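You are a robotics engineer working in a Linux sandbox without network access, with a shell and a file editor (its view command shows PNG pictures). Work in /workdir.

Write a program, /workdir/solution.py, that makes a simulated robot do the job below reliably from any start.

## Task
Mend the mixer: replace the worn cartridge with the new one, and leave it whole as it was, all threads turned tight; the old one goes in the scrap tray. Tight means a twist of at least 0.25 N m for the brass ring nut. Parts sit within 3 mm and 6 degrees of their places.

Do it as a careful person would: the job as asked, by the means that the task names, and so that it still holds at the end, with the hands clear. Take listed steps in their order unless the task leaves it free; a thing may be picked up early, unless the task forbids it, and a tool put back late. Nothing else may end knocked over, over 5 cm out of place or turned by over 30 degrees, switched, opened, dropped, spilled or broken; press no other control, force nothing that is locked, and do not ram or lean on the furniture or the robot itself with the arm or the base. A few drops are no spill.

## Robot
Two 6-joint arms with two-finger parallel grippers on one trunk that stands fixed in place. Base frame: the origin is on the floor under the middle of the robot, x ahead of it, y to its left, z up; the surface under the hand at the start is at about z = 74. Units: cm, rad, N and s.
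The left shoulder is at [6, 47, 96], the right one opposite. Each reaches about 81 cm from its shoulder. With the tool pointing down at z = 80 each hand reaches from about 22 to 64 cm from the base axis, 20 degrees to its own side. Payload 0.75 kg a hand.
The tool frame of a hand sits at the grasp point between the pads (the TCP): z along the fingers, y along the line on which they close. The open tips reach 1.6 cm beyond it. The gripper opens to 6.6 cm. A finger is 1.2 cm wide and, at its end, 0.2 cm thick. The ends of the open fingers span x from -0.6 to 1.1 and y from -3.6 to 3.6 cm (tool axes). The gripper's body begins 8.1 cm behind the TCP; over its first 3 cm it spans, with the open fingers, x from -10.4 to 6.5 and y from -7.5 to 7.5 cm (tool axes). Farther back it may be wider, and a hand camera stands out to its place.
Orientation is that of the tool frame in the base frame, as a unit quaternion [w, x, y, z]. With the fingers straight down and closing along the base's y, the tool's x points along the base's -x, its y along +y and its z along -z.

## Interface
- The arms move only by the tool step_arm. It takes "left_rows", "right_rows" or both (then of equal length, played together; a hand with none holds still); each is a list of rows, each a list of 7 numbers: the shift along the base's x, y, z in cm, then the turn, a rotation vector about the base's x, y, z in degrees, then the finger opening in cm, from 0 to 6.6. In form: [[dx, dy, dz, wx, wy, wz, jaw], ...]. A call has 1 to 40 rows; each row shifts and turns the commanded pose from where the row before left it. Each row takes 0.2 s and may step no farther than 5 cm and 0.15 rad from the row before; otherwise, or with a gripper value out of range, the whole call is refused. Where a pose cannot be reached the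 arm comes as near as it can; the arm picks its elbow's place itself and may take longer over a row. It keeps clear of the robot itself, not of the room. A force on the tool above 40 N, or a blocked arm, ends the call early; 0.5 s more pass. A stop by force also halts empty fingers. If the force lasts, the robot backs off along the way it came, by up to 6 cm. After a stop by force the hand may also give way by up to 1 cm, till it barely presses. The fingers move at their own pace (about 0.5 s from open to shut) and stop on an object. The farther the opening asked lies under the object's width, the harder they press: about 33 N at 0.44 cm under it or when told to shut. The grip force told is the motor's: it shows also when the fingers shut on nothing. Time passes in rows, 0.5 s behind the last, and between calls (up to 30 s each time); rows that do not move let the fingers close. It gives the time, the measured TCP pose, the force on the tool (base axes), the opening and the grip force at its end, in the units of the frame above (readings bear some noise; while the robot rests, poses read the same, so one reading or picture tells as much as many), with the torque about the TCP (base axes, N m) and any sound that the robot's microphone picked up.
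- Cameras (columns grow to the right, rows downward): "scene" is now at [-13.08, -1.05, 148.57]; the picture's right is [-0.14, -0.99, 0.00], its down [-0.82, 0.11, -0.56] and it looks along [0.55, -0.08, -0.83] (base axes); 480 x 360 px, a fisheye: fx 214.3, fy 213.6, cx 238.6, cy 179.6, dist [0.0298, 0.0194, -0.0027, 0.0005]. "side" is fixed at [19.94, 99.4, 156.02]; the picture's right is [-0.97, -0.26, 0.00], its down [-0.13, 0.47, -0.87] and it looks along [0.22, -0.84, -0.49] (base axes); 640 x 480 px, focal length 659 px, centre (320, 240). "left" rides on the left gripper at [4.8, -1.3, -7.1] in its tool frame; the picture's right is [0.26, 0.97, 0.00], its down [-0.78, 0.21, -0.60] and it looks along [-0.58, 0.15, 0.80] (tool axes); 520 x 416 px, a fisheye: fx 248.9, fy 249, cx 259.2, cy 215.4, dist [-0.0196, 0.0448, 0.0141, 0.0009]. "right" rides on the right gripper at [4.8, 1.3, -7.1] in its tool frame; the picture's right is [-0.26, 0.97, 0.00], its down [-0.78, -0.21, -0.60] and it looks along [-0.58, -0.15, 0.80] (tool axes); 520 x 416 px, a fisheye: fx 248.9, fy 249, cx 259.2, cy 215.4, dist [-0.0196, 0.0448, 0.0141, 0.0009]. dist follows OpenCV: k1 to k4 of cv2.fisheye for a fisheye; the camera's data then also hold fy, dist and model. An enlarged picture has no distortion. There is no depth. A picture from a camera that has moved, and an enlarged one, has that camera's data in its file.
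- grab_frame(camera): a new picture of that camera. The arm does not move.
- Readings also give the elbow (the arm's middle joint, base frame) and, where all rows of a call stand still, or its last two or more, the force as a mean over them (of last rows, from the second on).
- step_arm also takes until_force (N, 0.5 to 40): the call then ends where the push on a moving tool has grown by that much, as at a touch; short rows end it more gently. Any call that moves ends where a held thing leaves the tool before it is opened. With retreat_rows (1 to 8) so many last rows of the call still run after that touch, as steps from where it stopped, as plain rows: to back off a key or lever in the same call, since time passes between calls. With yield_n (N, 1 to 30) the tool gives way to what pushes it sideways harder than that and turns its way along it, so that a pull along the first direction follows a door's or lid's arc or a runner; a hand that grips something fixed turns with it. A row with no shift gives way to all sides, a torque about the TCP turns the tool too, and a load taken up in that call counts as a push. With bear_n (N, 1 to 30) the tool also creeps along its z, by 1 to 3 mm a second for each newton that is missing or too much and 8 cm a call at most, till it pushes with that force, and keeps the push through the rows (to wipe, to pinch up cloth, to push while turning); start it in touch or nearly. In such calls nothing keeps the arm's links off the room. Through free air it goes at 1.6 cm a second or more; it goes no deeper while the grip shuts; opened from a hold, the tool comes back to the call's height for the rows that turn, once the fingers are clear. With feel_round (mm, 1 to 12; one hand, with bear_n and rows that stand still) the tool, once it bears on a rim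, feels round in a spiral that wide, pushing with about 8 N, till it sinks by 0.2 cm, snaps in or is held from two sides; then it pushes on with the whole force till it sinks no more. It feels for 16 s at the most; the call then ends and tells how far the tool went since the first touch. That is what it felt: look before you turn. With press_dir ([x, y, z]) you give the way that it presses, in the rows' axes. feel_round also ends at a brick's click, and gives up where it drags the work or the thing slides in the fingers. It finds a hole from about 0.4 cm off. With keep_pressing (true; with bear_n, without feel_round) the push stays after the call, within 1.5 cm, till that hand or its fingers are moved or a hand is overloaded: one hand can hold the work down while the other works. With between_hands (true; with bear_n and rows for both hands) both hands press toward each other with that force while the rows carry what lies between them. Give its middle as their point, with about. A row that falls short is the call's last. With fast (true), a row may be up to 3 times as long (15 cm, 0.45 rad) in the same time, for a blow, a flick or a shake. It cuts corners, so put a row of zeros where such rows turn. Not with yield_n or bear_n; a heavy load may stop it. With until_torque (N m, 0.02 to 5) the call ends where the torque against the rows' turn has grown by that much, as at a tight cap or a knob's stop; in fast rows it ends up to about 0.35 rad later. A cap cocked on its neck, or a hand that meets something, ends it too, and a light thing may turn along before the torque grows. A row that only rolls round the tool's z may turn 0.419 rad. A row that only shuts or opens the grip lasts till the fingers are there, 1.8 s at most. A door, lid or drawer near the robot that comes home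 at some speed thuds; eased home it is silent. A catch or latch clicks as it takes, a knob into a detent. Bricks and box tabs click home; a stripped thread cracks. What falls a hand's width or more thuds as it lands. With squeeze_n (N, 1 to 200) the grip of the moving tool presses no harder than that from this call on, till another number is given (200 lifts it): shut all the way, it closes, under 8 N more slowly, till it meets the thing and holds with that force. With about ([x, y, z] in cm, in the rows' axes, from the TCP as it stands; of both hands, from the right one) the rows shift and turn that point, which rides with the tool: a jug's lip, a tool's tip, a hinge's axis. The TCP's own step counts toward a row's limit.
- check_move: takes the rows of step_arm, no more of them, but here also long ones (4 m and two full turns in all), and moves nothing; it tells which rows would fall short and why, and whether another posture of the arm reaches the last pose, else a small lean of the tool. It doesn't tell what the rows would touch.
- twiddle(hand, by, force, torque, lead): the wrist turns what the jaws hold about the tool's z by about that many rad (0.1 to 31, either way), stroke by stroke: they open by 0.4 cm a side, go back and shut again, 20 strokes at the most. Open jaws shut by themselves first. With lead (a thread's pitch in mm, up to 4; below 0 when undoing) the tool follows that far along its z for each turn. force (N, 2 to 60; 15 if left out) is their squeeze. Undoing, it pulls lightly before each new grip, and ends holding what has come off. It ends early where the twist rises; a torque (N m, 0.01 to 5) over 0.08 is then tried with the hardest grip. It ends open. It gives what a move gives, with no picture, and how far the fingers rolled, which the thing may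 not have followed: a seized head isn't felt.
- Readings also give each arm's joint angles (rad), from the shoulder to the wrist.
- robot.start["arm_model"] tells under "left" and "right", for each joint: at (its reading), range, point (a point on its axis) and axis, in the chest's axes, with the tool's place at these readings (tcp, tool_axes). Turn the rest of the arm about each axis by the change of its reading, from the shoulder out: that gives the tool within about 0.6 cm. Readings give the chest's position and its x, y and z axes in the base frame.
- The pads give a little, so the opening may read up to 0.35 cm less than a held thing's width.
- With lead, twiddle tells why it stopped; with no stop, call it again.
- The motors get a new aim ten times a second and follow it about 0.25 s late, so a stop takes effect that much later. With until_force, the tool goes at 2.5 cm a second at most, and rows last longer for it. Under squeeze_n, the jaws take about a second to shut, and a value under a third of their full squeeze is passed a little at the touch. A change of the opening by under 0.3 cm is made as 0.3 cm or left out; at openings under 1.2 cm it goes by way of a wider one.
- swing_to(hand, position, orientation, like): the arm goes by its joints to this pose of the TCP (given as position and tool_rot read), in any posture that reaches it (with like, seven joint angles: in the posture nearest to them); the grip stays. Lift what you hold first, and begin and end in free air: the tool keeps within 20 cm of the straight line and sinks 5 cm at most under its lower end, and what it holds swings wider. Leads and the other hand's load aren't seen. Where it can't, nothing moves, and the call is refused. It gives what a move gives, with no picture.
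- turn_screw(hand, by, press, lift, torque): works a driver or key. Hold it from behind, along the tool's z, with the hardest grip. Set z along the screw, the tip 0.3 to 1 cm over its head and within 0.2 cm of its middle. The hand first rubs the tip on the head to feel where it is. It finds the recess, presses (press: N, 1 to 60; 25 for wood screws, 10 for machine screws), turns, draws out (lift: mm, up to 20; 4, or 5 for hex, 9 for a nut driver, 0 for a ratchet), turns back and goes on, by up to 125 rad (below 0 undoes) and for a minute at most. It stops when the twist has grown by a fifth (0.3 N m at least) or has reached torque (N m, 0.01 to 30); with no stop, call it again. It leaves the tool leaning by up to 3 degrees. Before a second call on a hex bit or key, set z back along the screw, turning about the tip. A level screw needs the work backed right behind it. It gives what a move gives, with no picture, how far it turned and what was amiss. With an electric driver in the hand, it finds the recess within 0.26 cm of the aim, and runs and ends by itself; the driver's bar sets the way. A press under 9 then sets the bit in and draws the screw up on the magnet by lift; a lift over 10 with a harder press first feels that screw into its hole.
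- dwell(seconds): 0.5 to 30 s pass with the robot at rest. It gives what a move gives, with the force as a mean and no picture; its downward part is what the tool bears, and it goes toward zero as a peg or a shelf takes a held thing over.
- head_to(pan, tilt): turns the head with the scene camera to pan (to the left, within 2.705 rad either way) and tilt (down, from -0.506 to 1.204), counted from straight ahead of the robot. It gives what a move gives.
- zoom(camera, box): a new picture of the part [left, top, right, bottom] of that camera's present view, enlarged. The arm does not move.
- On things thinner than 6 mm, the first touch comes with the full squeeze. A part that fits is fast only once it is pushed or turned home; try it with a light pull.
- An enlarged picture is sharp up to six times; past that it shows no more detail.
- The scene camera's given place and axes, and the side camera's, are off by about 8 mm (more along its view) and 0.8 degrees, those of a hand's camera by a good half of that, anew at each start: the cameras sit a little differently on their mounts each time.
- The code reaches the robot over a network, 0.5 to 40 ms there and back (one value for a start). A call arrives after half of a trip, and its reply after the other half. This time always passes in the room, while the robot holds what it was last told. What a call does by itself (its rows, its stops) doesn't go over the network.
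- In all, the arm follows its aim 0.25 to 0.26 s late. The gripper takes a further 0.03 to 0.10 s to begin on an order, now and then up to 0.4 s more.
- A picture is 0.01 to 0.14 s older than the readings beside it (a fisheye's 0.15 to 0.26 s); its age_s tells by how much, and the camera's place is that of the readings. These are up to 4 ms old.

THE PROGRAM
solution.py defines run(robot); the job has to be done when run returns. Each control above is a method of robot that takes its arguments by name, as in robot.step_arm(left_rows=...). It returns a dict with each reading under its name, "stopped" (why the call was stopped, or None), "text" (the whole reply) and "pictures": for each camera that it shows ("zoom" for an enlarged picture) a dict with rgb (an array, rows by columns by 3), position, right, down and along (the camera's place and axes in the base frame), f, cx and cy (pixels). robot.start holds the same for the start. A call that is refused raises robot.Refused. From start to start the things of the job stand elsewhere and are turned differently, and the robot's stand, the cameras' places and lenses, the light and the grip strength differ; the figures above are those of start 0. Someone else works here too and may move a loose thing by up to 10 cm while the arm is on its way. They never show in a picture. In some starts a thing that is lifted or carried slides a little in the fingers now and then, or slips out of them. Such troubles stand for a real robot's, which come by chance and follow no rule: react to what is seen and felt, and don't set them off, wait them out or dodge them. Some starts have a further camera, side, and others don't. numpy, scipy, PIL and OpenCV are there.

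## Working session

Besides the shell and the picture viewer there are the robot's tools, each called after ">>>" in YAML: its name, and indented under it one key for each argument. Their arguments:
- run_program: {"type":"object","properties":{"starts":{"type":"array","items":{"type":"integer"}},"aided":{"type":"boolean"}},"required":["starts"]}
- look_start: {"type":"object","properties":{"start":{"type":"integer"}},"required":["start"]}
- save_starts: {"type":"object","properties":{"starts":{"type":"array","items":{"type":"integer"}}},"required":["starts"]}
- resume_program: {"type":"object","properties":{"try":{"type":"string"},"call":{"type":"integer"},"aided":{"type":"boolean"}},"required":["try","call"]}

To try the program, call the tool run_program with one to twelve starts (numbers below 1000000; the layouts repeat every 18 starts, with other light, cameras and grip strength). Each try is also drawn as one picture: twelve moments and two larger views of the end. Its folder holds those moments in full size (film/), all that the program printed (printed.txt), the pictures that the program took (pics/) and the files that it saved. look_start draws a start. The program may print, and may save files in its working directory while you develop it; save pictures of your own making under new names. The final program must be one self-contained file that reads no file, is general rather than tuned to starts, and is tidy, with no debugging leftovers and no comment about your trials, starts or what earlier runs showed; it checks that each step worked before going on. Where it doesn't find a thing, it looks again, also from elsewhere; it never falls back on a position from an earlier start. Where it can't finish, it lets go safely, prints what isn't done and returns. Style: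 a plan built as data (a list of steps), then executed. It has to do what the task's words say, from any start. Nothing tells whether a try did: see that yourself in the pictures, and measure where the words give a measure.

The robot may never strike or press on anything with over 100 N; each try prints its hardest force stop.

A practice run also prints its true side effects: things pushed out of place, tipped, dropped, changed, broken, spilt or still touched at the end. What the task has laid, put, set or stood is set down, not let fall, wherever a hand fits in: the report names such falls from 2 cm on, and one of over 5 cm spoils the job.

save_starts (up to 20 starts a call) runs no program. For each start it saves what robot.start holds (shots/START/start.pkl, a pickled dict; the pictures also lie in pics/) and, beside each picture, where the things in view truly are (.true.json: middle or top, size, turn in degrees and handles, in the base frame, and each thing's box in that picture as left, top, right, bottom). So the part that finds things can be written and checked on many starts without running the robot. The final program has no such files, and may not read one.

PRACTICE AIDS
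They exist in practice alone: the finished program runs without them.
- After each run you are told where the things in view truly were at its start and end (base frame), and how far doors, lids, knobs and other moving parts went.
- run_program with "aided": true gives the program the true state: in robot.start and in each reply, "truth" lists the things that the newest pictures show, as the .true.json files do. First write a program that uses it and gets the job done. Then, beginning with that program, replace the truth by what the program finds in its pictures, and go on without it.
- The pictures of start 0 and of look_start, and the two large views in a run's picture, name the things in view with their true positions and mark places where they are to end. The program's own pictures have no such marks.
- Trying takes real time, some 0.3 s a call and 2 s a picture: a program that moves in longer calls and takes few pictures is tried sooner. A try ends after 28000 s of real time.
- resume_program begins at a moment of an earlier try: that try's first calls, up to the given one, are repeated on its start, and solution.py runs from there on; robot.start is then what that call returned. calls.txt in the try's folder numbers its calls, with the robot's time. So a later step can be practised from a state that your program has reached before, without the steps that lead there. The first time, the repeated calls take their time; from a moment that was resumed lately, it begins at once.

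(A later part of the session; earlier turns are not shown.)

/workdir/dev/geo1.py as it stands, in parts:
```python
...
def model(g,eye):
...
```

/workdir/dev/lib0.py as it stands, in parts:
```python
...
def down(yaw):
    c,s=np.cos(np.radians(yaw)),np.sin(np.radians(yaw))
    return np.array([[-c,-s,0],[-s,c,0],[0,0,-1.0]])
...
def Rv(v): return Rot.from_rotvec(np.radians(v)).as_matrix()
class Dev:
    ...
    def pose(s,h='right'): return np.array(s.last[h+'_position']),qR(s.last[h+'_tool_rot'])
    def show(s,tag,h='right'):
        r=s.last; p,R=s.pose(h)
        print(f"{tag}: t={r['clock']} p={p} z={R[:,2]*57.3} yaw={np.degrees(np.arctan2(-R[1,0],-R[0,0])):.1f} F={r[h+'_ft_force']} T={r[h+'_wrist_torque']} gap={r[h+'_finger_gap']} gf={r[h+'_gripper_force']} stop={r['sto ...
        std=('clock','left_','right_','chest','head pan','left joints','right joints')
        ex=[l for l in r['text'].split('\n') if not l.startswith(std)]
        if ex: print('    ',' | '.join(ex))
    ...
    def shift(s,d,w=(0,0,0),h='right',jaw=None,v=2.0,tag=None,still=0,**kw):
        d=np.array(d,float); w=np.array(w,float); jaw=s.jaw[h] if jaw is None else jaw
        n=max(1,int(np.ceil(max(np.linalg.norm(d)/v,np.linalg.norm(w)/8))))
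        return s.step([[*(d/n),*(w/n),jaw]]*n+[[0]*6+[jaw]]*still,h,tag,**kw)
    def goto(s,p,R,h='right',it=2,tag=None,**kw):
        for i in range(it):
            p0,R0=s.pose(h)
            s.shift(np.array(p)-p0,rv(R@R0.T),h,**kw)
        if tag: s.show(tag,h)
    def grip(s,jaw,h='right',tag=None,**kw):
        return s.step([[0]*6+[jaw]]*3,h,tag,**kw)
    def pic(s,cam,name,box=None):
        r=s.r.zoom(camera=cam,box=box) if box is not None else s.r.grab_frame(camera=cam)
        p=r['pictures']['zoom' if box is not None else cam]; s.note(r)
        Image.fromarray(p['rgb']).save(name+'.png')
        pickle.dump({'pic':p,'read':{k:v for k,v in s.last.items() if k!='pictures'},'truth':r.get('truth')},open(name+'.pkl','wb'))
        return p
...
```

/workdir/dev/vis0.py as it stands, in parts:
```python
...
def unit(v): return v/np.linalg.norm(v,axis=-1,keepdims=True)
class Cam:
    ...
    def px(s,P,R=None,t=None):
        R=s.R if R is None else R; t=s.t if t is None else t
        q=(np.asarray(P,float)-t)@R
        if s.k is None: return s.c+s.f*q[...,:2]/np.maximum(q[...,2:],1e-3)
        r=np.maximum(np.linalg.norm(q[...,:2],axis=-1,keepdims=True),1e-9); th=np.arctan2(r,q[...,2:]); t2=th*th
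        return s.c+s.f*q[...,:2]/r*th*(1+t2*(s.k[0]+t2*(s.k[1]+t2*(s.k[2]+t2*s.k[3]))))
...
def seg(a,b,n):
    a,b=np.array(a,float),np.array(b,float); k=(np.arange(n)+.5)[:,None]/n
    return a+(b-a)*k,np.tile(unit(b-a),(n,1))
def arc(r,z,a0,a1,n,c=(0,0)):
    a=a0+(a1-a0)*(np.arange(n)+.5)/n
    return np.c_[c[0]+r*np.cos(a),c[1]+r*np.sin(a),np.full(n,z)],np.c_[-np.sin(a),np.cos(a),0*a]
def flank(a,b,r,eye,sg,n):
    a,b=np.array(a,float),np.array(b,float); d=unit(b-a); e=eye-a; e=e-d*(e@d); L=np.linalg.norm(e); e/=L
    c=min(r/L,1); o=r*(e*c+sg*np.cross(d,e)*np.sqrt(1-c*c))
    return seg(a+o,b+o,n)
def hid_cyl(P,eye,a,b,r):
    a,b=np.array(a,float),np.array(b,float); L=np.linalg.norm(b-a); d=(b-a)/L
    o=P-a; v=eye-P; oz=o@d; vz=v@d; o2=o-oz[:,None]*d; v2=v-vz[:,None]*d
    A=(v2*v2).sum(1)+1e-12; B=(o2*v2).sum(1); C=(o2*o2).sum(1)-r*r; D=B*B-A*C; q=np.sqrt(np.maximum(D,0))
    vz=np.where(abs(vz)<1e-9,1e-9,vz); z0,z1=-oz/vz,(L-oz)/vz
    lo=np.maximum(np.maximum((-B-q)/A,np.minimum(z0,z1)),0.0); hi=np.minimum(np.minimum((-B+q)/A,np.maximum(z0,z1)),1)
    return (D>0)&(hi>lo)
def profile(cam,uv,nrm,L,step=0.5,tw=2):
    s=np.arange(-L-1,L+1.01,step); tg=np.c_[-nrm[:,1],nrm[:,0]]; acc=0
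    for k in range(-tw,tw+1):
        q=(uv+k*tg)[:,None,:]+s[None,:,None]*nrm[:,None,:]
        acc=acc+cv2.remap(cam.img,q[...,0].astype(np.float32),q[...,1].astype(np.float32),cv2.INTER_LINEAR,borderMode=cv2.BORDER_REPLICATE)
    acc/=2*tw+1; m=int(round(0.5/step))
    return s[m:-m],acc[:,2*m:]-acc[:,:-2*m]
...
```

View /tmp/m.png

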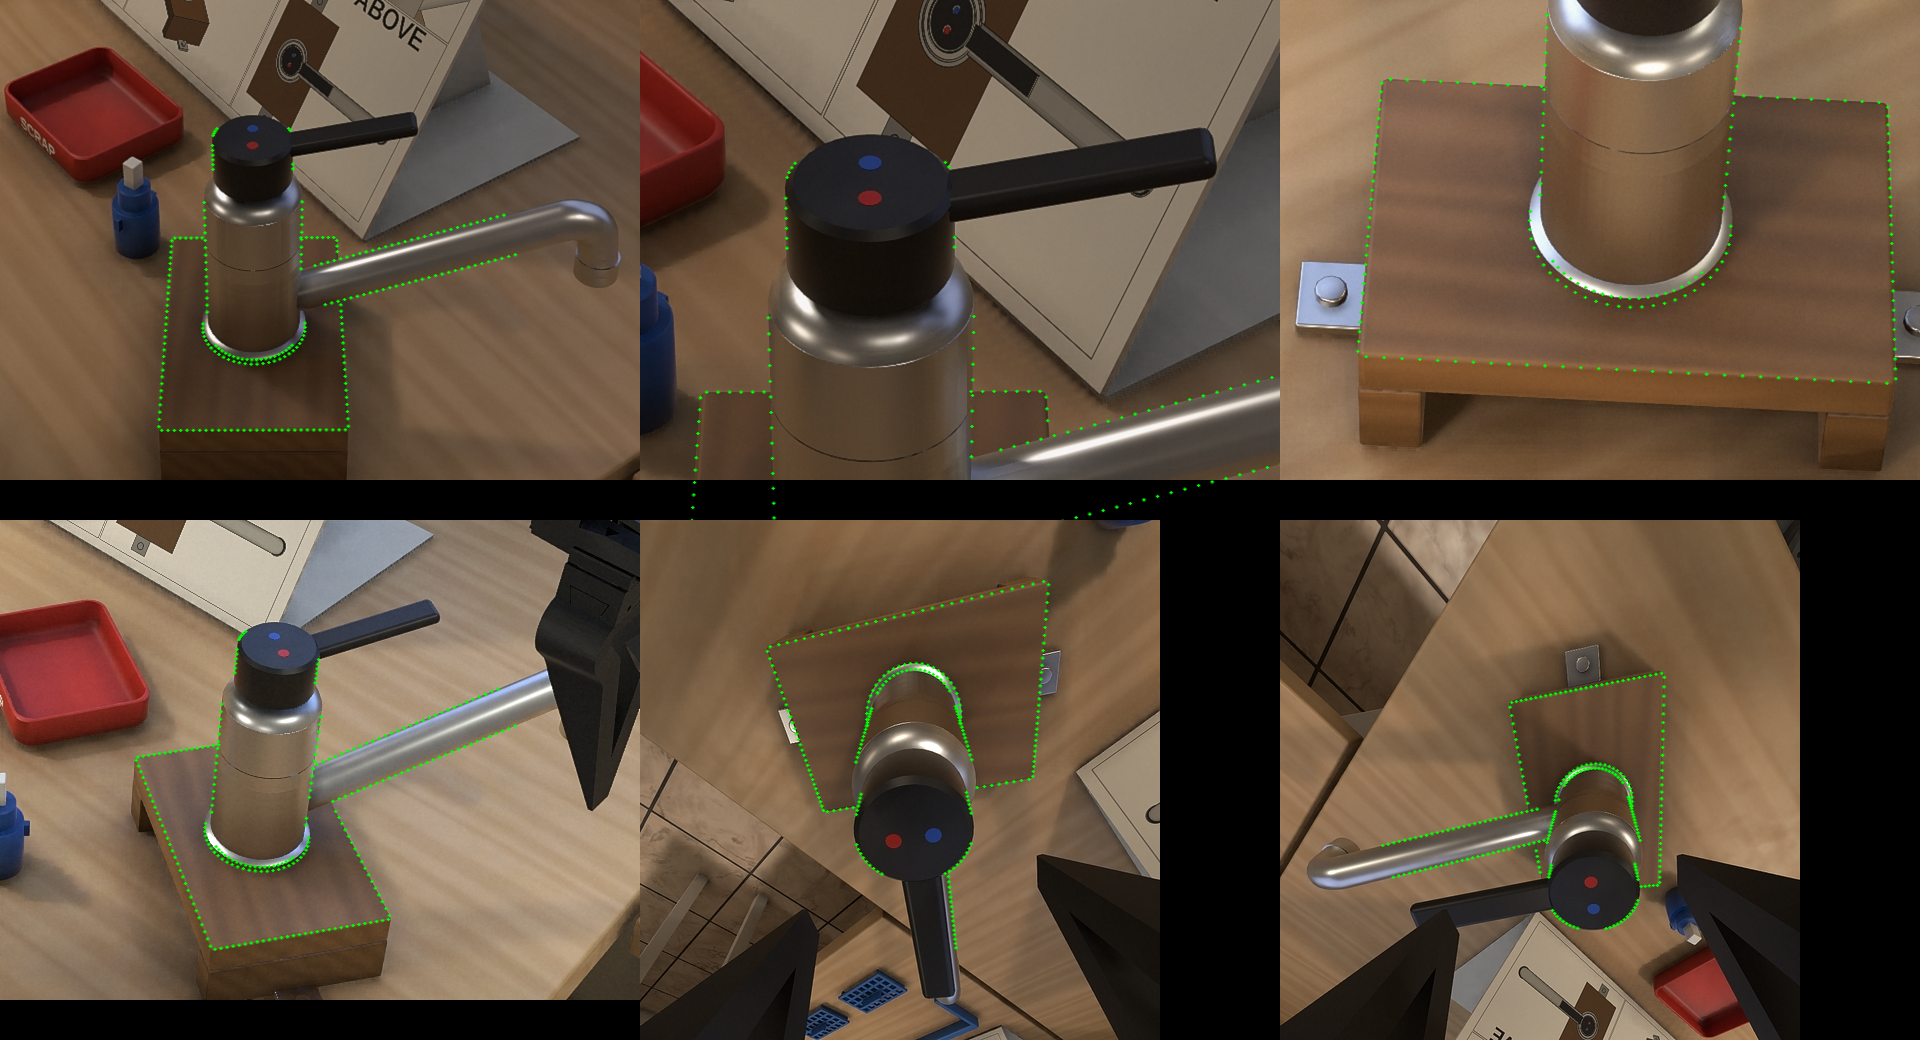

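```bash
cd /workdir; cat > dev/e2.py <<'EOF'
def run(robot):
    D=Dev(robot); rng=np.random.default_rng(1)
    pickle.dump({k:v for k,v in robot.start.items() if k!='pictures'},open('start.pkl','wb'))
    m=np.array(D.truth['dome cover']['centre'])
    def go(h,p,yaw,tilt=(0,0)):
        p0,R0=D.pose(h); y0=np.degrees(np.arctan2(-R0[1,0],-R0[0,0]))
        if abs(y0-yaw)>90: D.goto((p0+p)/2,down((y0+yaw)/2),h,it=1)
        D.goto(p,Rv([*tilt,0])@down(yaw),h,it=1,still=2)
    D.shift([-5,15,3],h='left')
    k=0
    def snap(h):
        nonlocal k
        D.show(f'v{k}',h); D.pic(h,f'v{k:02d}'); k+=1
    D.shift([0,0,2])
    for yaw,back,z in((-35,3,100),(-35,0,97),(-35,0,99),(10,0,97),(55,0,97),(100,0,97),(140,0,97),(55,0,99),(-35,0,97),(-80,0,97),(-35,0,97)):
        go('right',np.array([m[0],m[1],z])+back*down(yaw)[:,0],yaw); snap('right')
    D.pic('right','zz0',[130,20,390,280])
    for i in range(12):
        yaw=rng.uniform(-70,90); R=down(yaw)
        p=np.array([m[0],m[1],rng.uniform(99,104)])+rng.uniform(0,10)*R[:,0]+rng.uniform(-5,5)*R[:,1]
        if np.linalg.norm(p[:2]-[6,-47])>52: p[:2]=[6,-47]+(p[:2]-[6,-47])*52/np.linalg.norm(p[:2]-[6,-47])
        go('right',p,yaw,rng.uniform(-15,15,2)); snap('right')
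    for yaw,back,z in((-35,18,100),(-35,18,92),(-35,18,84),(0,18,84),(0,20,92),(40,20,92),(40,18,84),(60,25,90),(40,30,100)):
        go('right',np.array([m[0],m[1],z])+back*down(yaw)[:,0],yaw); snap('right')
    for j in (6.6,5.2,4.2,3,1.5,0):
        D.grip(j); D.pic('right',f'j{j}')
    D.grip(6.6)
    go('right',[25,-45,105],20)
    for yaw,back,z,t in((-60,15,100,0),(-90,15,100,0),(-30,18,100,0),(-60,20,90,0),(-90,20,88,0),(-60,12,100,20),(-70,30,95,0),(-100,28,90,10),(-40,20,88,0)):
        R=down(yaw); go('left',np.array([m[0],m[1],z])+back*R[:,0],yaw,(-t*R[:,1])[:2]); snap('left')
    for j in (6.6,3,0):
        D.grip(j,'left'); D.pic('left',f'jl{j}')
EOF
cat dev/lib0.py dev/e2.py > solution.py
```

```text
(no output)
```

>>> run_program:
  starts: [9,1,8,3]
  aided: true

```text
start 9: the program ran to its end; ended at 121 s after 107 calls; force stops 0; side effects: none; picture: runs/006_start9/film.png
truly, at the start (base frame, cm): new cartridge middle [47.6, -2.9, 77.4], turned 107.0 degrees; dome cover middle [47.0, -17.0, 87.2], turned -125.0 degrees; mixer lever middle [49.6, -18.8, 91.4], turned -125.0 degrees; scrap tray top [51.5, 9.3, 74.4], turned -88.0 degrees; scrap tray middle [51.5, 9.3, 75.2], turned -88.0 degrees
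truly, at the end (base frame, cm): new cartridge middle [47.6, -2.9, 77.4], turned 107.0 degrees; dome cover middle [47.0, -17.0, 87.2], turned -125.0 degrees; mixer lever middle [49.6, -18.8, 91.4], turned -125.0 degrees; scrap tray top [51.5, 9.3, 74.4], turned -88.0 degrees; scrap tray middle [51.5, 9.3, 75.2], turned -88.0 degrees; tap leaflet middle [69.3, 9.6, 87.3], turned -91.0 degrees
.3, -7.6] T=[0.33, -0.22, -0.03] gap=6.6 gf=0.1 stop=None
v28: t=76.1 p=[ 31.83 -29.34  92.6 ] z=[ -0.79   1.17 -57.28] yaw=40.0 F=[8.9, 6.9, -1.8] T=[0.02, -0.22, 0.03] gap=6.6 gf=0.0 stop=None
v29: t=78.2 p=[ 33.07 -28.77  84.57] z=[  0.35   0.37 -57.3 ] yaw=40.0 F=[0.6, -0.3, 5.4] T=[-0.12, 0.37, -0.06] gap=6.6 gf=0.1 stop=None
v30: t=80.5 p=[ 34.33 -38.5   89.28] z=[ -1.18  -0.02 -57.29] yaw=60.1 F=[4.5, 0.8, -6.9] T=[0.17, -0.33, -0.1] gap=6.6 gf=0.0 stop=None
v31: t=83.3 p=[ 24.03 -36.38 100.13] z=[  0.41  -0.46 -57.3 ] yaw=40.5 F=[2.2, 1.0, -7.2] T=[0.32, -0.24, 0.03] gap=6.6 gf=0.1 stop=None
v32: t=99.2 p=[ 36.19   1.37 101.21] z=[ -1.2    0.41 -57.29] yaw=-47.8 F=[-6.2, 9.0, -2.0] T=[-0.09, -0.21, 0.03] gap=6.6 gf=0.1 stop=None
     left hand out of reach, approached as far as the arm can: row 14 (row 14: the arm is stretched; short by 0.7 cm and 0.017 rad)
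v33: t=100.2 p=[ 36.28   1.25 101.3 ] z=[ -0.98   0.06 -57.29] yaw=-48.5 F=[0.9, -0.9, -0.1] T=[0.12, 0.2, -0.03] gap=6.6 gf=0.1 stop=None
     left hand out of reach, approached as far as the arm can: row 1 (row 1: the arm is stretched; short by 1.8 cm and 0.122 rad)
v34: t=101.2 p=[ 36.22   1.11 100.85] z=[ -1.09   0.36 -57.29] yaw=-48.0 F=[2.4, -1.6, -0.2] T=[0.26, 0.1, -0.02] gap=6.6 gf=0.0 stop=None
     left hand out of reach, approached as far as the arm can: row 1 (row 1: the arm is stretched; short by 1.5 cm and 0.052 rad)
v35: t=103.7 p=[36.65  0.58 89.99] z=[ -0.21  -0.14 -57.3 ] yaw=-60.1 F=[10.4, -14.1, 2.1] T=[0.22, 0.23, 0.0] gap=6.6 gf=0.0 stop=None
v36: t=105.8 p=[45.35  2.87 88.16] z=[ -1.05  -0.12 -57.29] yaw=-85.4 F=[0.6, -1.2, 0.4] T=[0.33, 0.07, 0.04] gap=6.6 gf=0.1 stop=None
     left hand out of reach, approached as far as the arm can: row 6 (row 6: the arm is stretched; short by 1.6 cm and 0.07 rad)
v37: t=107.2 p=[43.98 -0.18 90.82] z=[  1.62  -5.28 -57.03] yaw=-77.9 F=[0.5, -1.1, -6.2] T=[0.22, 0.18, -0.01] gap=6.6 gf=0.1 stop=None
     left hand out of reach, approached as far as the arm can: row 3 (row 3: the arm is stretched; short by 1.1 cm and 0.035 rad)
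v38: t=110.0 p=[36.79 11.06 95.63] z=[  0.38  -0.26 -57.3 ] yaw=-70.1 F=[10.2, -12.2, 1.0] T=[0.07, 0.2, 0.02] gap=6.6 gf=0.0 stop=None
v39: t=113.0 p=[51.54 10.86 90.68] z=[ -2.25 -10.9  -56.21] yaw=-99.2 F=[-21.1, 14.2, -3.5] T=[-0.04, -0.36, 0.04] gap=6.6 gf=0.2 stop=None
v40: t=116.8 p=[31.59 -4.2  88.26] z=[  0.65   1.1  -57.29] yaw=-40.9 F=[-10.9, 22.4, -2.6] T=[-0.35, 0.01, -0.06] gap=6.6 gf=0.0 stop=None

start 1: the program ran to its end; ended at 128 s after 107 calls; force stops 0; side effects: none; picture: runs/006_start1/film.png
truly, at the start (base frame, cm): new cartridge middle [39.6, 12.3, 77.4], turned 63.0 degrees; dome cover middle [37.0, -7.0, 87.2], turned -125.0 degrees; mixer lever middle [39.6, -8.8, 91.4], turned -125.0 degrees; scrap tray top [44.2, 25.9, 74.4], turned -67.0 degrees; scrap tray middle [44.2, 25.9, 75.2], turned -67.0 degrees; tap leaflet middle [68.6, 21.0, 87.3], turned -76.0 degrees
truly, at the end (base frame, cm): new cartridge middle [39.6, 12.3, 77.4], turned 63.0 degrees; dome cover middle [37.0, -7.0, 87.2], turned -125.0 degrees; mixer lever middle [39.6, -8.8, 91.4], turned -125.0 degrees; scrap tray top [44.2, 25.9, 74.4], turned -67.0 degrees; scrap tray middle [44.2, 25.9, 75.2], turned -67.0 degrees
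, 0.01] gap=6.6 gf=0.1 stop=None
v23: t=65.2 p=[22.05  2.98 99.44] z=[  0.2   -1.26 -57.29] yaw=-35.0 F=[1.5, 7.9, -3.6] T=[-0.39, 0.02, 0.0] gap=6.6 gf=0.1 stop=None
v24: t=67.2 p=[22.06  3.25 92.71] z=[  0.39   0.84 -57.29] yaw=-35.4 F=[5.1, 18.6, 1.1] T=[-0.37, 0.02, -0.03] gap=6.6 gf=0.0 stop=None
v25: t=69.4 p=[22.28  3.36 85.28] z=[  0.2    1.02 -57.29] yaw=-34.9 F=[-1.2, -5.6, 2.4] T=[-0.13, -0.02, 0.0] gap=6.6 gf=0.1 stop=None
v26: t=71.8 p=[19.32 -7.26 83.55] z=[ -0.69  -0.46 -57.29] yaw=-0.0 F=[6.0, 13.5, -5.1] T=[-0.26, 0.03, 0.07] gap=6.58 gf=0.0 stop=None
v27: t=73.9 p=[16.77 -6.91 91.41] z=[ -0.69  -0.69 -57.29] yaw=-0.0 F=[1.1, 1.5, -8.7] T=[0.35, -0.06, -0.02] gap=6.6 gf=0.1 stop=None
v28: t=76.5 p=[ 21.64 -19.55  92.81] z=[ -1.52   1.16 -57.27] yaw=39.8 F=[5.5, 9.7, -0.4] T=[-0.27, 0.05, 0.03] gap=6.6 gf=0.0 stop=None
v29: t=78.6 p=[ 23.24 -18.66  84.74] z=[  0.62   0.96 -57.29] yaw=40.6 F=[0.7, 0.9, 4.2] T=[-0.28, 0.22, -0.05] gap=6.6 gf=0.1 stop=None
v30: t=80.9 p=[ 24.45 -28.44  89.44] z=[ -0.6   -0.34 -57.3 ] yaw=59.3 F=[4.4, 8.0, -3.7] T=[0.34, -0.24, -0.06] gap=6.6 gf=0.0 stop=None
v31: t=83.6 p=[ 14.1  -26.73  99.97] z=[  0.14  -1.05 -57.29] yaw=40.4 F=[1.5, 1.4, -6.3] T=[0.42, -0.06, 0.01] gap=6.6 gf=0.1 stop=None
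v32: t=100.9 p=[29.4   6.24 99.91] z=[ -0.91   0.26 -57.29] yaw=-59.7 F=[-8.1, 12.6, -4.1] T=[-0.21, -0.26, 0.04] gap=6.6 gf=0.0 stop=None
v33: t=102.9 p=[37.01  7.89 99.99] z=[ -0.65  -0.16 -57.3 ] yaw=-90.3 F=[-11.2, 13.9, -4.3] T=[-0.18, -0.27, 0.04] gap=6.6 gf=0.0 stop=None
v34: t=105.9 p=[21.56  1.82 98.97] z=[  0.56   1.63 -57.27] yaw=-30.3 F=[6.0, -17.7, 1.3] T=[-0.22, 0.05, -0.02] gap=6.6 gf=0.1 stop=None
v35: t=108.6 p=[26.89 10.48 90.52] z=[ -1.22   0.17 -57.29] yaw=-59.5 F=[6.7, -12.6, -2.2] T=[0.33, 0.1, -0.05] gap=6.6 gf=0.2 stop=None
v36: t=111.0 p=[36.91 13.14 88.65] z=[ -0.73  -1.38 -57.28] yaw=-90.2 F=[-8.5, 9.0, -1.4] T=[-0.2, -0.3, 0.02] gap=6.6 gf=0.0 stop=None
v37: t=114.0 p=[31.05  3.45 98.22] z=[  9.13 -14.97 -54.55] yaw=-60.2 F=[2.4, -2.5, -4.4] T=[0.25, 0.27, 0.03] gap=6.6 gf=0.1 stop=None
v38: t=117.2 p=[26.81 20.66 96.53] z=[  0.24  -1.85 -57.27] yaw=-69.9 F=[7.5, -9.1, -0.6] T=[-0.25, -0.04, 0.08] gap=6.6 gf=0.0 stop=None
v39: t=120.2 p=[41.43 20.99 90.15] z=[ -2.01 -10.19 -56.35] yaw=-99.8 F=[-9.9, 6.2, -1.1] T=[0.01, -0.26, 0.01] gap=6.6 gf=0.0 stop=None
v40: t=123.9 p=[22.06  6.08 88.08] z=[  0.69   1.21 -57.28] yaw=-40.3 F=[-3.5, 11.3, -0.8] T=[-0.29, -0.16, -0.06] gap=6.6 gf=0.0 stop=None

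start 8: the program ran to its end; ended at 131 s after 107 calls; force stops 0; side effects: none; picture: runs/006_start8/film.png
truly, at the start (base frame, cm): new cartridge middle [52.0, 5.7, 77.4], turned -135.0 degrees; dome cover middle [42.0, -12.0, 87.2], turned -125.0 degrees; mixer lever middle [44.6, -13.8, 91.4], turned -125.0 degrees; scrap tray top [39.8, 26.1, 74.4], turned -90.0 degrees; scrap tray middle [39.8, 26.1, 75.2], turned -90.0 degrees
truly, at the end (base frame, cm): new cartridge middle [52.0, 5.7, 77.4], turned -135.0 degrees; dome cover middle [42.0, -12.0, 87.2], turned -125.0 degrees; mixer lever middle [44.6, -13.8, 91.4], turned -125.0 degrees; scrap tray top [39.8, 26.1, 74.4], turned -90.0 degrees; scrap tray middle [39.8, 26.1, 75.2], turned -90.0 degrees
6, 0.01] gap=6.6 gf=0.1 stop=None
v24: t=69.4 p=[27.41 -1.28 93.61] z=[  0.94   2.23 -57.25] yaw=-35.0 F=[1.8, 4.6, 4.8] T=[-0.32, 0.12, 0.06] gap=6.6 gf=0.1 stop=None
v25: t=71.7 p=[27.4  -1.9  84.26] z=[  0.32   0.26 -57.3 ] yaw=-35.2 F=[1.0, 2.4, 4.6] T=[-0.26, 0.08, 0.04] gap=6.6 gf=0.0 stop=None
v26: t=74.1 p=[ 23.88 -12.09  83.51] z=[ -1.14  -1.38 -57.27] yaw=0.2 F=[6.0, 12.7, -4.6] T=[-0.31, 0.09, 0.04] gap=6.6 gf=0.0 stop=None
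v27: t=76.3 p=[ 21.92 -12.29  91.34] z=[ -0.    -0.46 -57.3 ] yaw=-0.3 F=[0.8, 1.7, -7.6] T=[0.29, -0.07, -0.04] gap=6.6 gf=0.0 stop=None
v28: t=78.9 p=[ 26.71 -24.36  92.83] z=[ -1.27   1.12 -57.28] yaw=40.2 F=[6.7, 9.1, -0.6] T=[-0.16, 0.02, 0.04] gap=6.6 gf=0.1 stop=None
v29: t=81.1 p=[ 28.33 -23.65  84.64] z=[  0.23   0.69 -57.3 ] yaw=40.0 F=[1.8, 2.5, 5.4] T=[-0.17, 0.22, -0.03] gap=6.6 gf=0.0 stop=None
v30: t=83.5 p=[ 29.59 -33.5   89.44] z=[ -0.77  -0.04 -57.29] yaw=59.7 F=[8.2, 5.3, -2.5] T=[0.22, -0.2, -0.07] gap=6.6 gf=0.1 stop=None
v31: t=86.3 p=[ 18.82 -31.54  99.82] z=[  0.21  -0.9  -57.29] yaw=40.2 F=[0.7, 1.0, -7.1] T=[0.28, -0.13, 0.0] gap=6.6 gf=0.1 stop=None
v32: t=103.9 p=[34.74  1.13 99.58] z=[ -1.16   0.27 -57.29] yaw=-59.6 F=[-12.7, 21.3, -8.2] T=[-0.25, -0.27, 0.06] gap=6.6 gf=0.0 stop=None
v33: t=105.4 p=[ 38.68   2.01 100.18] z=[ -0.5   -0.63 -57.29] yaw=-76.8 F=[-4.3, 6.7, -1.1] T=[-0.2, -0.3, 0.06] gap=6.6 gf=0.1 stop=None
     left hand out of reach, approached as far as the arm can: row 3 (row 3: the arm is stretched; short by 1.5 cm and 0.105 rad)
v34: t=108.2 p=[26.32 -3.02 98.52] z=[ -0.26   2.09 -57.26] yaw=-30.4 F=[0.2, 0.5, -3.5] T=[-0.25, -0.02, -0.04] gap=6.6 gf=0.1 stop=None
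v35: t=110.8 p=[31.76  5.73 90.25] z=[ -1.35  -0.28 -57.28] yaw=-59.6 F=[9.5, -16.0, -0.5] T=[0.3, 0.23, 0.05] gap=6.6 gf=0.1 stop=None
v36: t=113.3 p=[41.99  8.1  88.95] z=[ -0.89  -1.54 -57.27] yaw=-90.2 F=[-10.7, 10.8, -0.9] T=[0.02, -0.15, -0.02] gap=6.6 gf=0.0 stop=None
v37: t=116.2 p=[35.91 -1.79 98.21] z=[  9.23 -14.55 -54.65] yaw=-60.5 F=[2.2, -2.2, -5.5] T=[0.27, 0.24, 0.0] gap=6.6 gf=0.1 stop=None
v38: t=119.5 p=[31.89 15.76 96.4 ] z=[  0.32  -1.75 -57.27] yaw=-69.4 F=[9.5, -11.4, -0.6] T=[-0.21, -0.07, 0.06] gap=6.6 gf=0.0 stop=None
v39: t=122.5 p=[46.59 16.22 90.32] z=[ -2.16 -10.74 -56.24] yaw=-100.1 F=[-13.2, 7.9, -2.2] T=[-0.08, -0.4, 0.04] gap=6.6 gf=0.1 stop=None
v40: t=126.3 p=[26.77  0.77 88.  ] z=[  0.36   0.97 -57.29] yaw=-40.4 F=[-7.0, 15.6, -2.0] T=[-0.29, -0.25, -0.07] gap=6.6 gf=0.0 stop=None

start 3: the program ran to its end; ended at 127 s after 107 calls; force stops 0; side effects: none; picture: runs/006_start3/film.png
truly, at the start (base frame, cm): new cartridge middle [39.1, 6.5, 77.4], turned -81.0 degrees; dome cover middle [47.0, -12.0, 87.2], turned -125.0 degrees; mixer lever middle [49.6, -13.8, 91.4], turned -125.0 degrees; scrap tray top [55.6, 17.9, 74.4], turned 94.0 degrees; scrap tray middle [55.6, 17.9, 75.2], turned 94.0 degrees
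truly, at the end (base frame, cm): new cartridge middle [39.1, 6.5, 77.4], turned -81.0 degrees; dome cover middle [47.0, -12.0, 87.2], turned -125.0 degrees; mixer lever middle [49.6, -13.8, 91.4], turned -125.0 degrees; scrap tray top [55.6, 17.9, 74.4], turned 94.0 degrees; scrap tray middle [55.6, 17.9, 75.2], turned 94.0 degrees
0 stop=None
v26: t=71.9 p=[ 28.89 -12.15  83.23] z=[ -1.15  -1.14 -57.28] yaw=-0.2 F=[7.2, 11.8, -3.1] T=[-0.24, 0.21, -0.08] gap=6.59 gf=0.0 stop=None
v27: t=74.1 p=[ 27.23 -12.19  91.76] z=[ -0.34  -0.46 -57.3 ] yaw=0.1 F=[3.3, 4.0, -4.4] T=[-0.03, 0.0, 0.02] gap=6.59 gf=0.0 stop=None
v28: t=76.6 p=[ 31.86 -24.43  92.8 ] z=[ -1.23   1.38 -57.27] yaw=39.8 F=[9.7, 8.4, -1.6] T=[-0.04, -0.11, 0.02] gap=6.59 gf=0.0 stop=None
v29: t=78.8 p=[ 33.19 -23.74  84.42] z=[  0.31   0.48 -57.3 ] yaw=40.2 F=[-0.8, -0.8, 3.6] T=[-0.18, 0.28, -0.02] gap=6.59 gf=0.1 stop=None
v30: t=81.2 p=[ 34.23 -33.27  89.49] z=[ -0.41   0.03 -57.3 ] yaw=60.0 F=[9.3, 4.7, -3.8] T=[0.17, -0.3, -0.04] gap=6.59 gf=0.0 stop=None
v31: t=83.9 p=[ 24.13 -31.64  99.97] z=[ -0.31  -0.48 -57.3 ] yaw=40.2 F=[1.7, 0.3, -6.5] T=[0.33, -0.23, 0.03] gap=6.59 gf=0.0 stop=None
v32: t=100.8 p=[ 38.64   2.29 100.19] z=[ -0.92  -0.02 -57.29] yaw=-56.6 F=[-5.2, 6.8, -1.3] T=[-0.25, -0.29, 0.06] gap=6.59 gf=0.0 stop=None
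     left hand out of reach, approached as far as the arm can: row 14 (row 14: the arm is stretched; short by 1.6 cm and 0.052 rad)
v33: t=101.8 p=[ 38.77   2.39 100.17] z=[ -1.08  -0.06 -57.29] yaw=-57.1 F=[-4.6, 5.8, -0.1] T=[-0.22, -0.26, 0.05] gap=6.59 gf=0.1 stop=None
     left hand out of reach, approached as far as the arm can: row 1 (row 1: the arm is stretched; short by 1.5 cm and 0.105 rad)
v34: t=103.7 p=[31.87 -2.18 99.86] z=[  0.38   0.48 -57.3 ] yaw=-33.2 F=[-5.5, 9.6, -1.7] T=[-0.31, -0.13, -0.04] gap=6.59 gf=0.1 stop=None
     left hand out of reach, approached as far as the arm can: row 5 (row 5: the arm is stretched; short by 1.0 cm and 0.052 rad)
v35: t=106.4 p=[36.86  5.35 89.15] z=[ -1.21   0.43 -57.29] yaw=-59.6 F=[13.4, -18.0, -1.1] T=[0.33, 0.15, -0.01] gap=6.59 gf=0.0 stop=None
v36: t=108.8 p=[47.16  8.14 88.82] z=[ -0.24  -1.22 -57.29] yaw=-89.8 F=[-16.9, 16.3, -3.2] T=[-0.15, -0.31, -0.01] gap=6.59 gf=0.0 stop=None
v37: t=112.2 p=[41.17 -1.88 98.31] z=[  8.83 -14.97 -54.6 ] yaw=-60.5 F=[1.2, -0.1, -5.2] T=[-0.07, 0.04, -0.06] gap=6.59 gf=0.1 stop=None
v38: t=115.4 p=[36.78 16.17 96.67] z=[  0.6   -1.95 -57.26] yaw=-69.6 F=[10.7, -11.0, 0.0] T=[-0.25, -0.26, 0.03] gap=6.59 gf=0.1 stop=None
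v39: t=118.4 p=[51.65 15.68 90.07] z=[ -2.16 -10.19 -56.35] yaw=-99.7 F=[-17.1, 10.9, -2.1] T=[-0.09, -0.36, 0.06] gap=6.59 gf=0.0 stop=None
v40: t=122.2 p=[31.63  1.3  87.97] z=[  0.55   1.14 -57.29] yaw=-41.0 F=[-7.0, 12.6, 0.6] T=[-0.22, -0.01, 0.01] gap=6.59 gf=0.0 stop=None
```

```bash
cd /workdir; cat > dev/track.py <<'EOF'
from vis0 import *
def twist(d):
    T=np.eye(4); T[:3,:3]=Rot.from_rotvec(d[3:]).as_matrix(); T[:3,3]=d[:3]; return T
def untwist(T): return np.r_[T[:3,3],Rot.from_matrix(T[:3,:3]).as_rotvec()]
def HT(R,t):
    T=np.eye(4); T[:3,:3]=R; T[:3,3]=t; return T
inv=np.linalg.inv
def skew(v): return np.array([[0,-v[2],v[1]],[v[2],0,-v[0]],[-v[1],v[0],0]])
def adj(T):
    A=np.zeros((6,6)); R=T[:3,:3]; A[:3,:3]=A[3:,3:]=R; A[:3,3:]=skew(T[:3,3])@R; return A
I3=np.eye(3); Z3=np.zeros(3)
def pix(cam,T,P): return cam.px(P@T[:3,:3].T+T[:3,3],I3,Z3)
def jac(cam,T,P):
    u=pix(cam,T,P); J=np.empty((len(P),2,6)); h=1e-4
    for k in range(3):
        J[:,:,k]=(pix(cam,T,P+h*I3[k])-u)/h; J[:,:,3+k]=(pix(cam,T,P+h*np.cross(I3[k],P))-u)/h
    return u,J
ZT=4.5
def mixer_model(stage):
    def f(eye):
        E=[]; az=np.arctan2(eye[1],eye[0]); bx,by=4.975,7.475
        for a,b,n in(((bx,-by),(bx,by),26),((-bx,by),(-bx,-by),26),((bx,by),(-bx,by),18),((-bx,-by),(bx,-by),18)):
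            P,T=seg((*a,ZT),(*b,ZT),n); o=np.cross(T[0],[0,0,1]); E.append((P,T,'dark' if (eye-P[0])@o<0 else 'any'))
        E.append((*arc(2.89,ZT+.06,az-1.6,az+1.6,20),'light'))
        top=11.2 if stage<'c' or stage in('nut','cart') else 14.1
        top=14.1 if stage in('lever','dome') else 11.1
        for sg in(1,-1):
            P,T=flank((0,0,5.5),(0,0,top),2.6,eye,sg,10); E.append((P,T,'any'))
        SP=[flank((3.5,0,6.385+3.5*.358),(15.5,0,6.385+15.5*.358),1.1,eye,sg,24) for sg in(1,-1)]
        if stage=='lever':
            E.append((*arc(2.09,17.87,az+1.5,az+4.78,24),'dark'))
            for sg in(1,-1):
                P,T=flank((0,0,15.8),(0,0,17.7),2.1,eye,sg,4); E.append((P,-sg*T,'any'))
        out=[]
        for i,(P,T,k) in enumerate(E+[(*s,'any') for s in SP]):
            h=hid_cyl(P,eye,(0,0,4.5),(0,0,top+.4*(top>12)),2.55)
            if stage=='lever': h|=hid_cyl(P,eye,(0,0,15),(0,0,17.8),2.03)|hid_cyl(P,eye,(2,0,17.3),(8.7,0,18.8),0.9)
            if i<len(E): h|=hid_cyl(P,eye,(0,0,6.4),(18.5,0,6.4+18.5*.358),1.25)
            out.append((P[~h],T[~h],k))
        return out
    return f
def response(g,kind):
    lum=g.mean(2)
    if kind=='any': return np.linalg.norm(g,axis=2)/1.73
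    if kind=='dark': return np.maximum(lum,0)
    if kind=='light': return np.maximum(-lum,0)
def measure(cam,T,model,L,mask):
    eye=inv(T)[:3,3]; E=[e for e in model(eye) if len(e[0])]
    P=np.vstack([e[0] for e in E]); Tg=np.vstack([e[1] for e in E]); gid=np.concatenate([[i]*len(e[0]) for i,e in enumerate(E)])
    u,J=jac(cam,T,P); d=unit(np.einsum('nij,nj->ni',J[:,:,:3],Tg)+1e-12); n=np.c_[-d[:,1],d[:,0]]
    h,w=cam.rgb.shape[:2]; ui=np.clip(np.round(u).astype(int),0,[w-1,h-1])
    ok=(u[:,0]>2)&(u[:,1]>2)&(u[:,0]<w-3)&(u[:,1]<h-3)&~mask[ui[:,1],ui[:,0]]
    s,g=profile(cam,u,n,L); r=np.zeros(g.shape[:2])
    for i,e in enumerate(E): r[gid==i]=response(g[gid==i],e[2])
    q=np.clip(np.round(u[:,None]+s[None,:,None]*n[:,None]).astype(int),0,[w-1,h-1]); r[mask[q[...,1],q[...,0]]]=0
    return u[ok],n[ok],np.einsum('ni,nik->nk',n,J)[ok],s,r[ok],gid[ok]
from scipy.ndimage import gaussian_filter1d,maximum_filter1d
RNG=np.random.default_rng(0)
def peaks(r):
    pk=np.zeros_like(r); c=r[:,1:-1]; pk[:,1:-1]=np.where((c>=r[:,:-2])&(c>r[:,2:]),c,0); return pk
def search(cam,T0,cov,model,mask,keep=4):
    u,n,J,s,r,gid=measure(cam,T0,model,2,mask)
    if len(u)<10: return [T0]
    spread=np.sqrt(np.einsum('ni,ij,nj->n',J,cov,J)); L=float(np.clip(np.ceil(3*np.percentile(spread,90)),4,60))
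    u,n,J,s,r,gid=measure(cam,T0,model,L,mask)
    pk=peaks(r); pk=pk**2/(pk**2+0.04**2); w,V=np.linalg.eigh(cov); A=V*np.sqrt(np.maximum(w,0)); JA=J@A
    Z=RNG.normal(size=(3000,6))*1.2; Z[0]=0; rows=np.arange(len(u))
    H=JA.T@JA/len(u); width=max(np.median(spread)*0.3,1.0)
    while True:
        k=int(6*width); ker=np.exp(-0.5*(np.arange(-k,k+1)*0.5/width)**2); pad=np.pad(pk,((0,0),(k,k)))
        m=np.max([pad[:,i:i+pk.shape[1]]*ker[i] for i in range(2*k+1)],0); m[:,0]=m[:,-1]=0; m=m.astype(np.float32)
        step=np.linalg.cholesky(inv(H*6/width**2+np.eye(6)*4))
        for it in range(4):
            idx=np.clip(np.round((Z@JA.T-s[0])*2).astype(int),0,len(s)-1); sc=m[rows,idx].sum(1)-0.5*(Z**2).sum(1)
            order=np.argsort(-sc)[:400]; Y=Z[order]@np.linalg.cholesky(H+1e-9*np.eye(6)); best=[]; free=np.ones(len(order),bool)
            while free.any() and len(best)<24:
                i=np.argmax(free); best.append(order[i]); free&=np.linalg.norm(Y-Y[i],axis=1)>width
            top=Z[best]; Z=np.vstack([top,np.repeat(top,40,0)+RNG.normal(size=(40*len(top),6))@step.T*1.5])
        if width<=1.0: break
        width=max(width/2,1.0)
    return [T0@twist(A@z) for z in top[:keep]]
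def refine(cam,T,T0,cov,model,mask,reach=(3,2,2,1.5)):
    W0=inv(cov)
    for L in reach:
        u,n,J,s,r,gid=measure(cam,T,model,3,mask)
        if len(u)<6: return T,np.zeros((6,6)),0,None
        pk=peaks(r); sc=pk**2/(pk**2+0.06**2)*np.exp(-(s/L)**2); i=np.clip(sc.argmax(1),1,len(s)-2); k=np.arange(len(u))
        a,b,c=r[k,i-1],r[k,i],r[k,i+1]; d=s[i]+np.clip(0.25*(a-c)/np.minimum(a-2*b+c,-1e-9),-.3,.3); base=(sc.max(1)>0.02)*b**2/(b**2+0.04**2)
        e=untwist(inv(T0)@T); x=np.zeros(6)
        for it in range(5):
            res=d-J@x; w=base/(1+(res/(0.3*L))**2)**2; H=(J.T*w)@J/0.8**2
            x=np.linalg.solve(H+W0,(J.T*w)@d/0.8**2-W0@e)
        T=T@twist(x)
    e=untwist(inv(T0)@T); good=base*np.exp(-0.5*(res/0.6)**2)
    return T,H,good.sum()-0.5*e@W0@e,(u+(J@x)[:,None]*n,good,gid,res)
def fit(cam,T0,cov,model,mask):
    return max((refine(cam,T,T0,cov,model,mask) for T in search(cam,T0,cov,model,mask)),key=lambda r:r[2])
def find_dots(cam):
    f=cv2.GaussianBlur(cam.rgb.astype(np.float32),(0,0),0.7)+8; r,g,b=f[...,0],f[...,1],f[...,2]; out=[]
    for m in(np.log(r/np.maximum(g,b))>0.55,np.log(b/r)>0.45):
        n,lab,st,c=cv2.connectedComponentsWithStats(m.astype(np.uint8)); out.append([(c[i],st[i,4]) for i in range(1,n) if 3<=st[i,4]<2000])
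    best=None; lum=f.mean(2); h,w=lum.shape
    for cr,ar in out[0]:
        for cb,ab in out[1]:
            d=np.linalg.norm(cr-cb); size=np.sqrt(ar+ab)
            if not(0.9*size<d<5*size) or max(ar,ab)>5*min(ar,ab): continue
            mid=(cr+cb)/2; t=(cb-cr); n=np.array([-t[1],t[0]]); q=np.round([mid,mid+.5*n,mid-.5*n,mid+.5*n+.5*t,mid-.5*n+.5*t,mid+.5*n-.5*t,mid-.5*n-.5*t]).astype(int)
            if (q<0).any() or (q>=[w,h]).any(): continue
            v=f[q[:,1],q[:,0]]; sc=v.mean()+3*np.abs(v[:,0]-v[:,2]).mean()+3*v.mean(1).std()
            if best is None or sc<best[0]: best=(sc,cr,cb)
    return best
def condition(cam,T0,cov,P,uv,sd):
    T=T0
    for i in range(4):
        u,J=jac(cam,T,P); J=J.reshape(-1,6); e=untwist(inv(T0)@T); C=inv(inv(cov)+J.T@J/sd**2)
        T=T@twist(C@(J.T@(uv-u).ravel()/sd**2-inv(cov)@e))
    return T,C
def overlay(cam,dbg,scale=1):
    im=cv2.resize(cam.rgb,None,fx=scale,fy=scale,interpolation=cv2.INTER_CUBIC)
    if dbg is not None:
        for u,g in zip(dbg[0],dbg[1]): cv2.circle(im,tuple(int(a) for a in np.round(((u+.5)*scale-.5)*16)),14,(int(255*(1-g)),int(255*g),0),-1,cv2.LINE_AA,4)
    return im
def border(cam):
    m=(cam.rgb.max(2)<6).astype(np.uint8); return cv2.dilate(cv2.erode(m,np.ones((5,5))),np.ones((15,15)))>0
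EOF
cat > dev/cal1.py <<'EOF'
import sys,pickle,glob,time; sys.path.insert(0,'/workdir/dev')
from track import *
np.set_printoptions(precision=2,suppress=True,linewidth=150)
def qR(q): return Rot.from_quat([q[1],q[2],q[3],q[0]]).as_matrix()
for run in sys.argv[1:]:
    out=[]; ims=[]; err={}
    for f in sorted(glob.glob(run+'/v*.pkl')):
        d=pickle.load(open(f,'rb')); cam=Cam(d['pic']); st=pickle.load(open(run+'/start.pkl','rb'))
        m=[t for t in st['truth'] if t['name']=='dome cover'][0]['centre']
        h='right' if np.linalg.norm(cam.t-d['read']['right_position'])<10 else 'left'
        M=HT(Rot.from_euler('z',-35,degrees=True).as_matrix(),[m[0],m[1],74]); C=HT(cam.R,cam.t); tcp=np.array(d['read'][h+'_position'])
        tcp=cam.t+cam.R@np.array([0,0,0])+(tcp-cam.t); K=HT(I3,tcp)
        E,sd=(err[h],[.8]*3+[.03]*3) if h in err else (np.eye(4),[1.]*3+[.09]*3)
        T0=inv(K@E@inv(K)@C)@M; A=adj(inv(M)@K); cov=A@np.diag(np.square(sd))@A.T; t0=time.time()
        dots=find_dots(cam); P=np.array([[0,-.7,18.03],[0,.7,18.03]])
        if dots and np.linalg.norm(pix(cam,T0,P)-dots[1:],axis=1).max()<60: T0,cov=condition(cam,T0,cov,P,np.array(dots[1:]),1.0)
        else: dots=None
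        T,H,sc,dbg=fit(cam,T0,cov,mixer_model('lever'),border(cam))
        Ct=M@inv(T); E=inv(K)@Ct@inv(C)@K; e=untwist(E)
        if sc>40: err[h]=E
        print(f[-7:-4],h[0],'dots' if dots else '----',f'{sc:5.1f}/{len(dbg[0])}',e[:3],np.degrees(e[3:]),f'{time.time()-t0:.1f}s')
        out.append(dict(h=h,C=C,Ct=Ct,sc=sc,n=len(dbg[0]),H=H,M=M,read=d['read'],name=f)); ims.append(overlay(cam,dbg))
    pickle.dump(out,open(run+'/cal.pkl','wb'))
    sel=ims[::3][:12]; cv2.imwrite('/tmp/m.png',np.vstack([np.hstack(sel[i:i+4]) for i in(0,4,8)])[...,::-1])
EOF
python3 dev/cal1.py runs/006_start9
```

```text
v00 r dots  94.9/155 [-0.88  0.36 -0.23] [-6.85 -4.58  4.18] 0.5s
v01 r dots  99.2/155 [-0.96  0.34 -0.2 ] [-7.16 -4.43  4.64] 0.5s
v02 r dots  99.5/157 [-0.95  0.36 -0.24] [-7.18 -4.42  4.42] 0.5s
v03 r dots  98.5/158 [-0.8  -0.53 -0.16] [-6.85 -4.66  4.68] 0.4s
v04 r dots 115.3/176 [ 0.01 -1.03 -0.05] [-6.43 -4.57  4.54] 0.7s
v05 r dots 106.3/155 [ 0.9  -0.82 -0.04] [-6.17 -4.13  4.68] 0.5s
v06 r dots  88.7/135 [ 1.37 -0.16 -0.08] [-6.33 -3.68  4.73] 0.4s
v07 r dots 119.9/180 [ 0.02 -0.95  0.06] [-6.49 -4.49  3.99] 0.4s
v08 r dots  93.7/154 [-0.95  0.35 -0.19] [-7.18 -4.41  4.82] 0.4s
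v09 r dots  97.1/173 [-0.47  1.11 -0.36] [-7.36 -3.96  4.67] 0.4s
v10 r dots  97.6/155 [-1.    0.34 -0.29] [-7.19 -4.39  4.69] 0.5s
v11 r dots  99.4/159 [-1.07 -0.2   0.09] [-6.26 -4.84  1.91] 0.4s
v12 r dots  96.1/172 [ 0.02 -1.3  -0.31] [-6.83 -3.48  4.88] 0.5s
v13 r dots  99.9/157 [-1.04  0.25  0.34] [-6.62 -4.67  3.16] 0.4s
v14 r dots  87.4/153 [-1.02  0.38 -0.39] [-6.45 -4.99  4.27] 0.6s
v15 r dots  99.4/163 [-0.24 -0.74 -0.2 ] [-6.15 -2.32  1.23] 0.5s
v16 r dots 101.5/176 [-0.88 -0.71 -0.28] [-6.39 -4.99  4.79] 0.4s
v17 r ----  80.3/158 [-0.7   0.76 -0.55] [-6.48 -4.54  3.71] 0.5s
v18 r dots 105.3/179 [-0.59 -1.06 -0.12] [-6.36 -4.85  5.24] 0.6s
v19 r dots  95.5/157 [-2.23 -0.02 -1.11] [-8.85 -1.3   1.6 ] 0.6s
v20 r dots  87.9/158 [-0.62  0.88  0.16] [-6.06 -6.72  4.63] 0.7s
v21 r dots  94.3/151 [-1.07  0.26 -0.67] [-6.99 -5.76  4.94] 0.7s
v22 r dots  96.3/160 [-1.7   0.35 -1.38] [-7.97 -3.23  1.46] 0.5s
v23 r dots  93.1/146 [-0.52  0.47 -0.65] [-5.76 -6.51  4.22] 0.4s
v24 r ----  84.5/144 [-0.57  0.28 -0.37] [-5.29 -6.03  6.05] 0.5s
v25 r ----  75.7/120 [-0.75  0.2  -0.39] [-4.93 -5.54  7.61] 0.6s
v26 r ----  99.6/156 [-0.7  -0.66 -0.1 ] [-4.67 -4.5   9.39] 0.5s
v27 r ---- 102.7/183 [-0.4  -0.64  0.11] [-5.01 -5.09  7.72] 0.8s
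v28 r ---- 107.1/179 [ 0.01 -1.36 -0.38] [-6.11 -4.52  7.6 ] 0.6s
v29 r ----  85.8/156 [ 0.03 -1.05 -0.19] [-5.37 -3.55  9.13] 0.6s
v30 r ----  93.8/150 [ 0.28 -1.55  0.05] [-5.91 -1.65  8.54] 0.5s
v31 r ---- 107.2/181 [ 0.73 -1.98 -0.16] [-6.51 -3.98  6.17] 0.4s
v32 l dots  80.9/167 [-1.22  1.13 -0.38] [ 2.87 -1.99 -1.  ] 0.5s
v33 l dots  82.3/162 [-1.04  0.9  -0.2 ] [ 2.3  -2.21 -1.3 ] 0.3s
v34 l dots  85.0/154 [-1.22  1.21  0.07] [ 1.63 -2.62 -1.25] 0.3s
v35 l ----  82.0/170 [-0.31  0.11  0.01] [ 3.16 -1.86 -2.57] 0.5s
v36 l ----  91.4/161 [-0.79  0.88  0.05] [ 3.84 -1.12 -1.82] 0.6s
v37 l ----  97.3/181 [-0.59  0.64  0.67] [ 3.58 -1.75 -1.76] 0.6s
v38 l ---- 100.2/183 [-0.43  0.33  0.7 ] [ 3.96 -1.06 -3.18] 0.6s
v39 l ---- 109.9/186 [-0.23  1.04  0.63] [ 4.26 -0.87 -3.01] 0.5s
v40 l ----  78.7/126 [-0.3   0.09  0.1 ] [ 3.43 -2.06 -2.59] 0.4s
```

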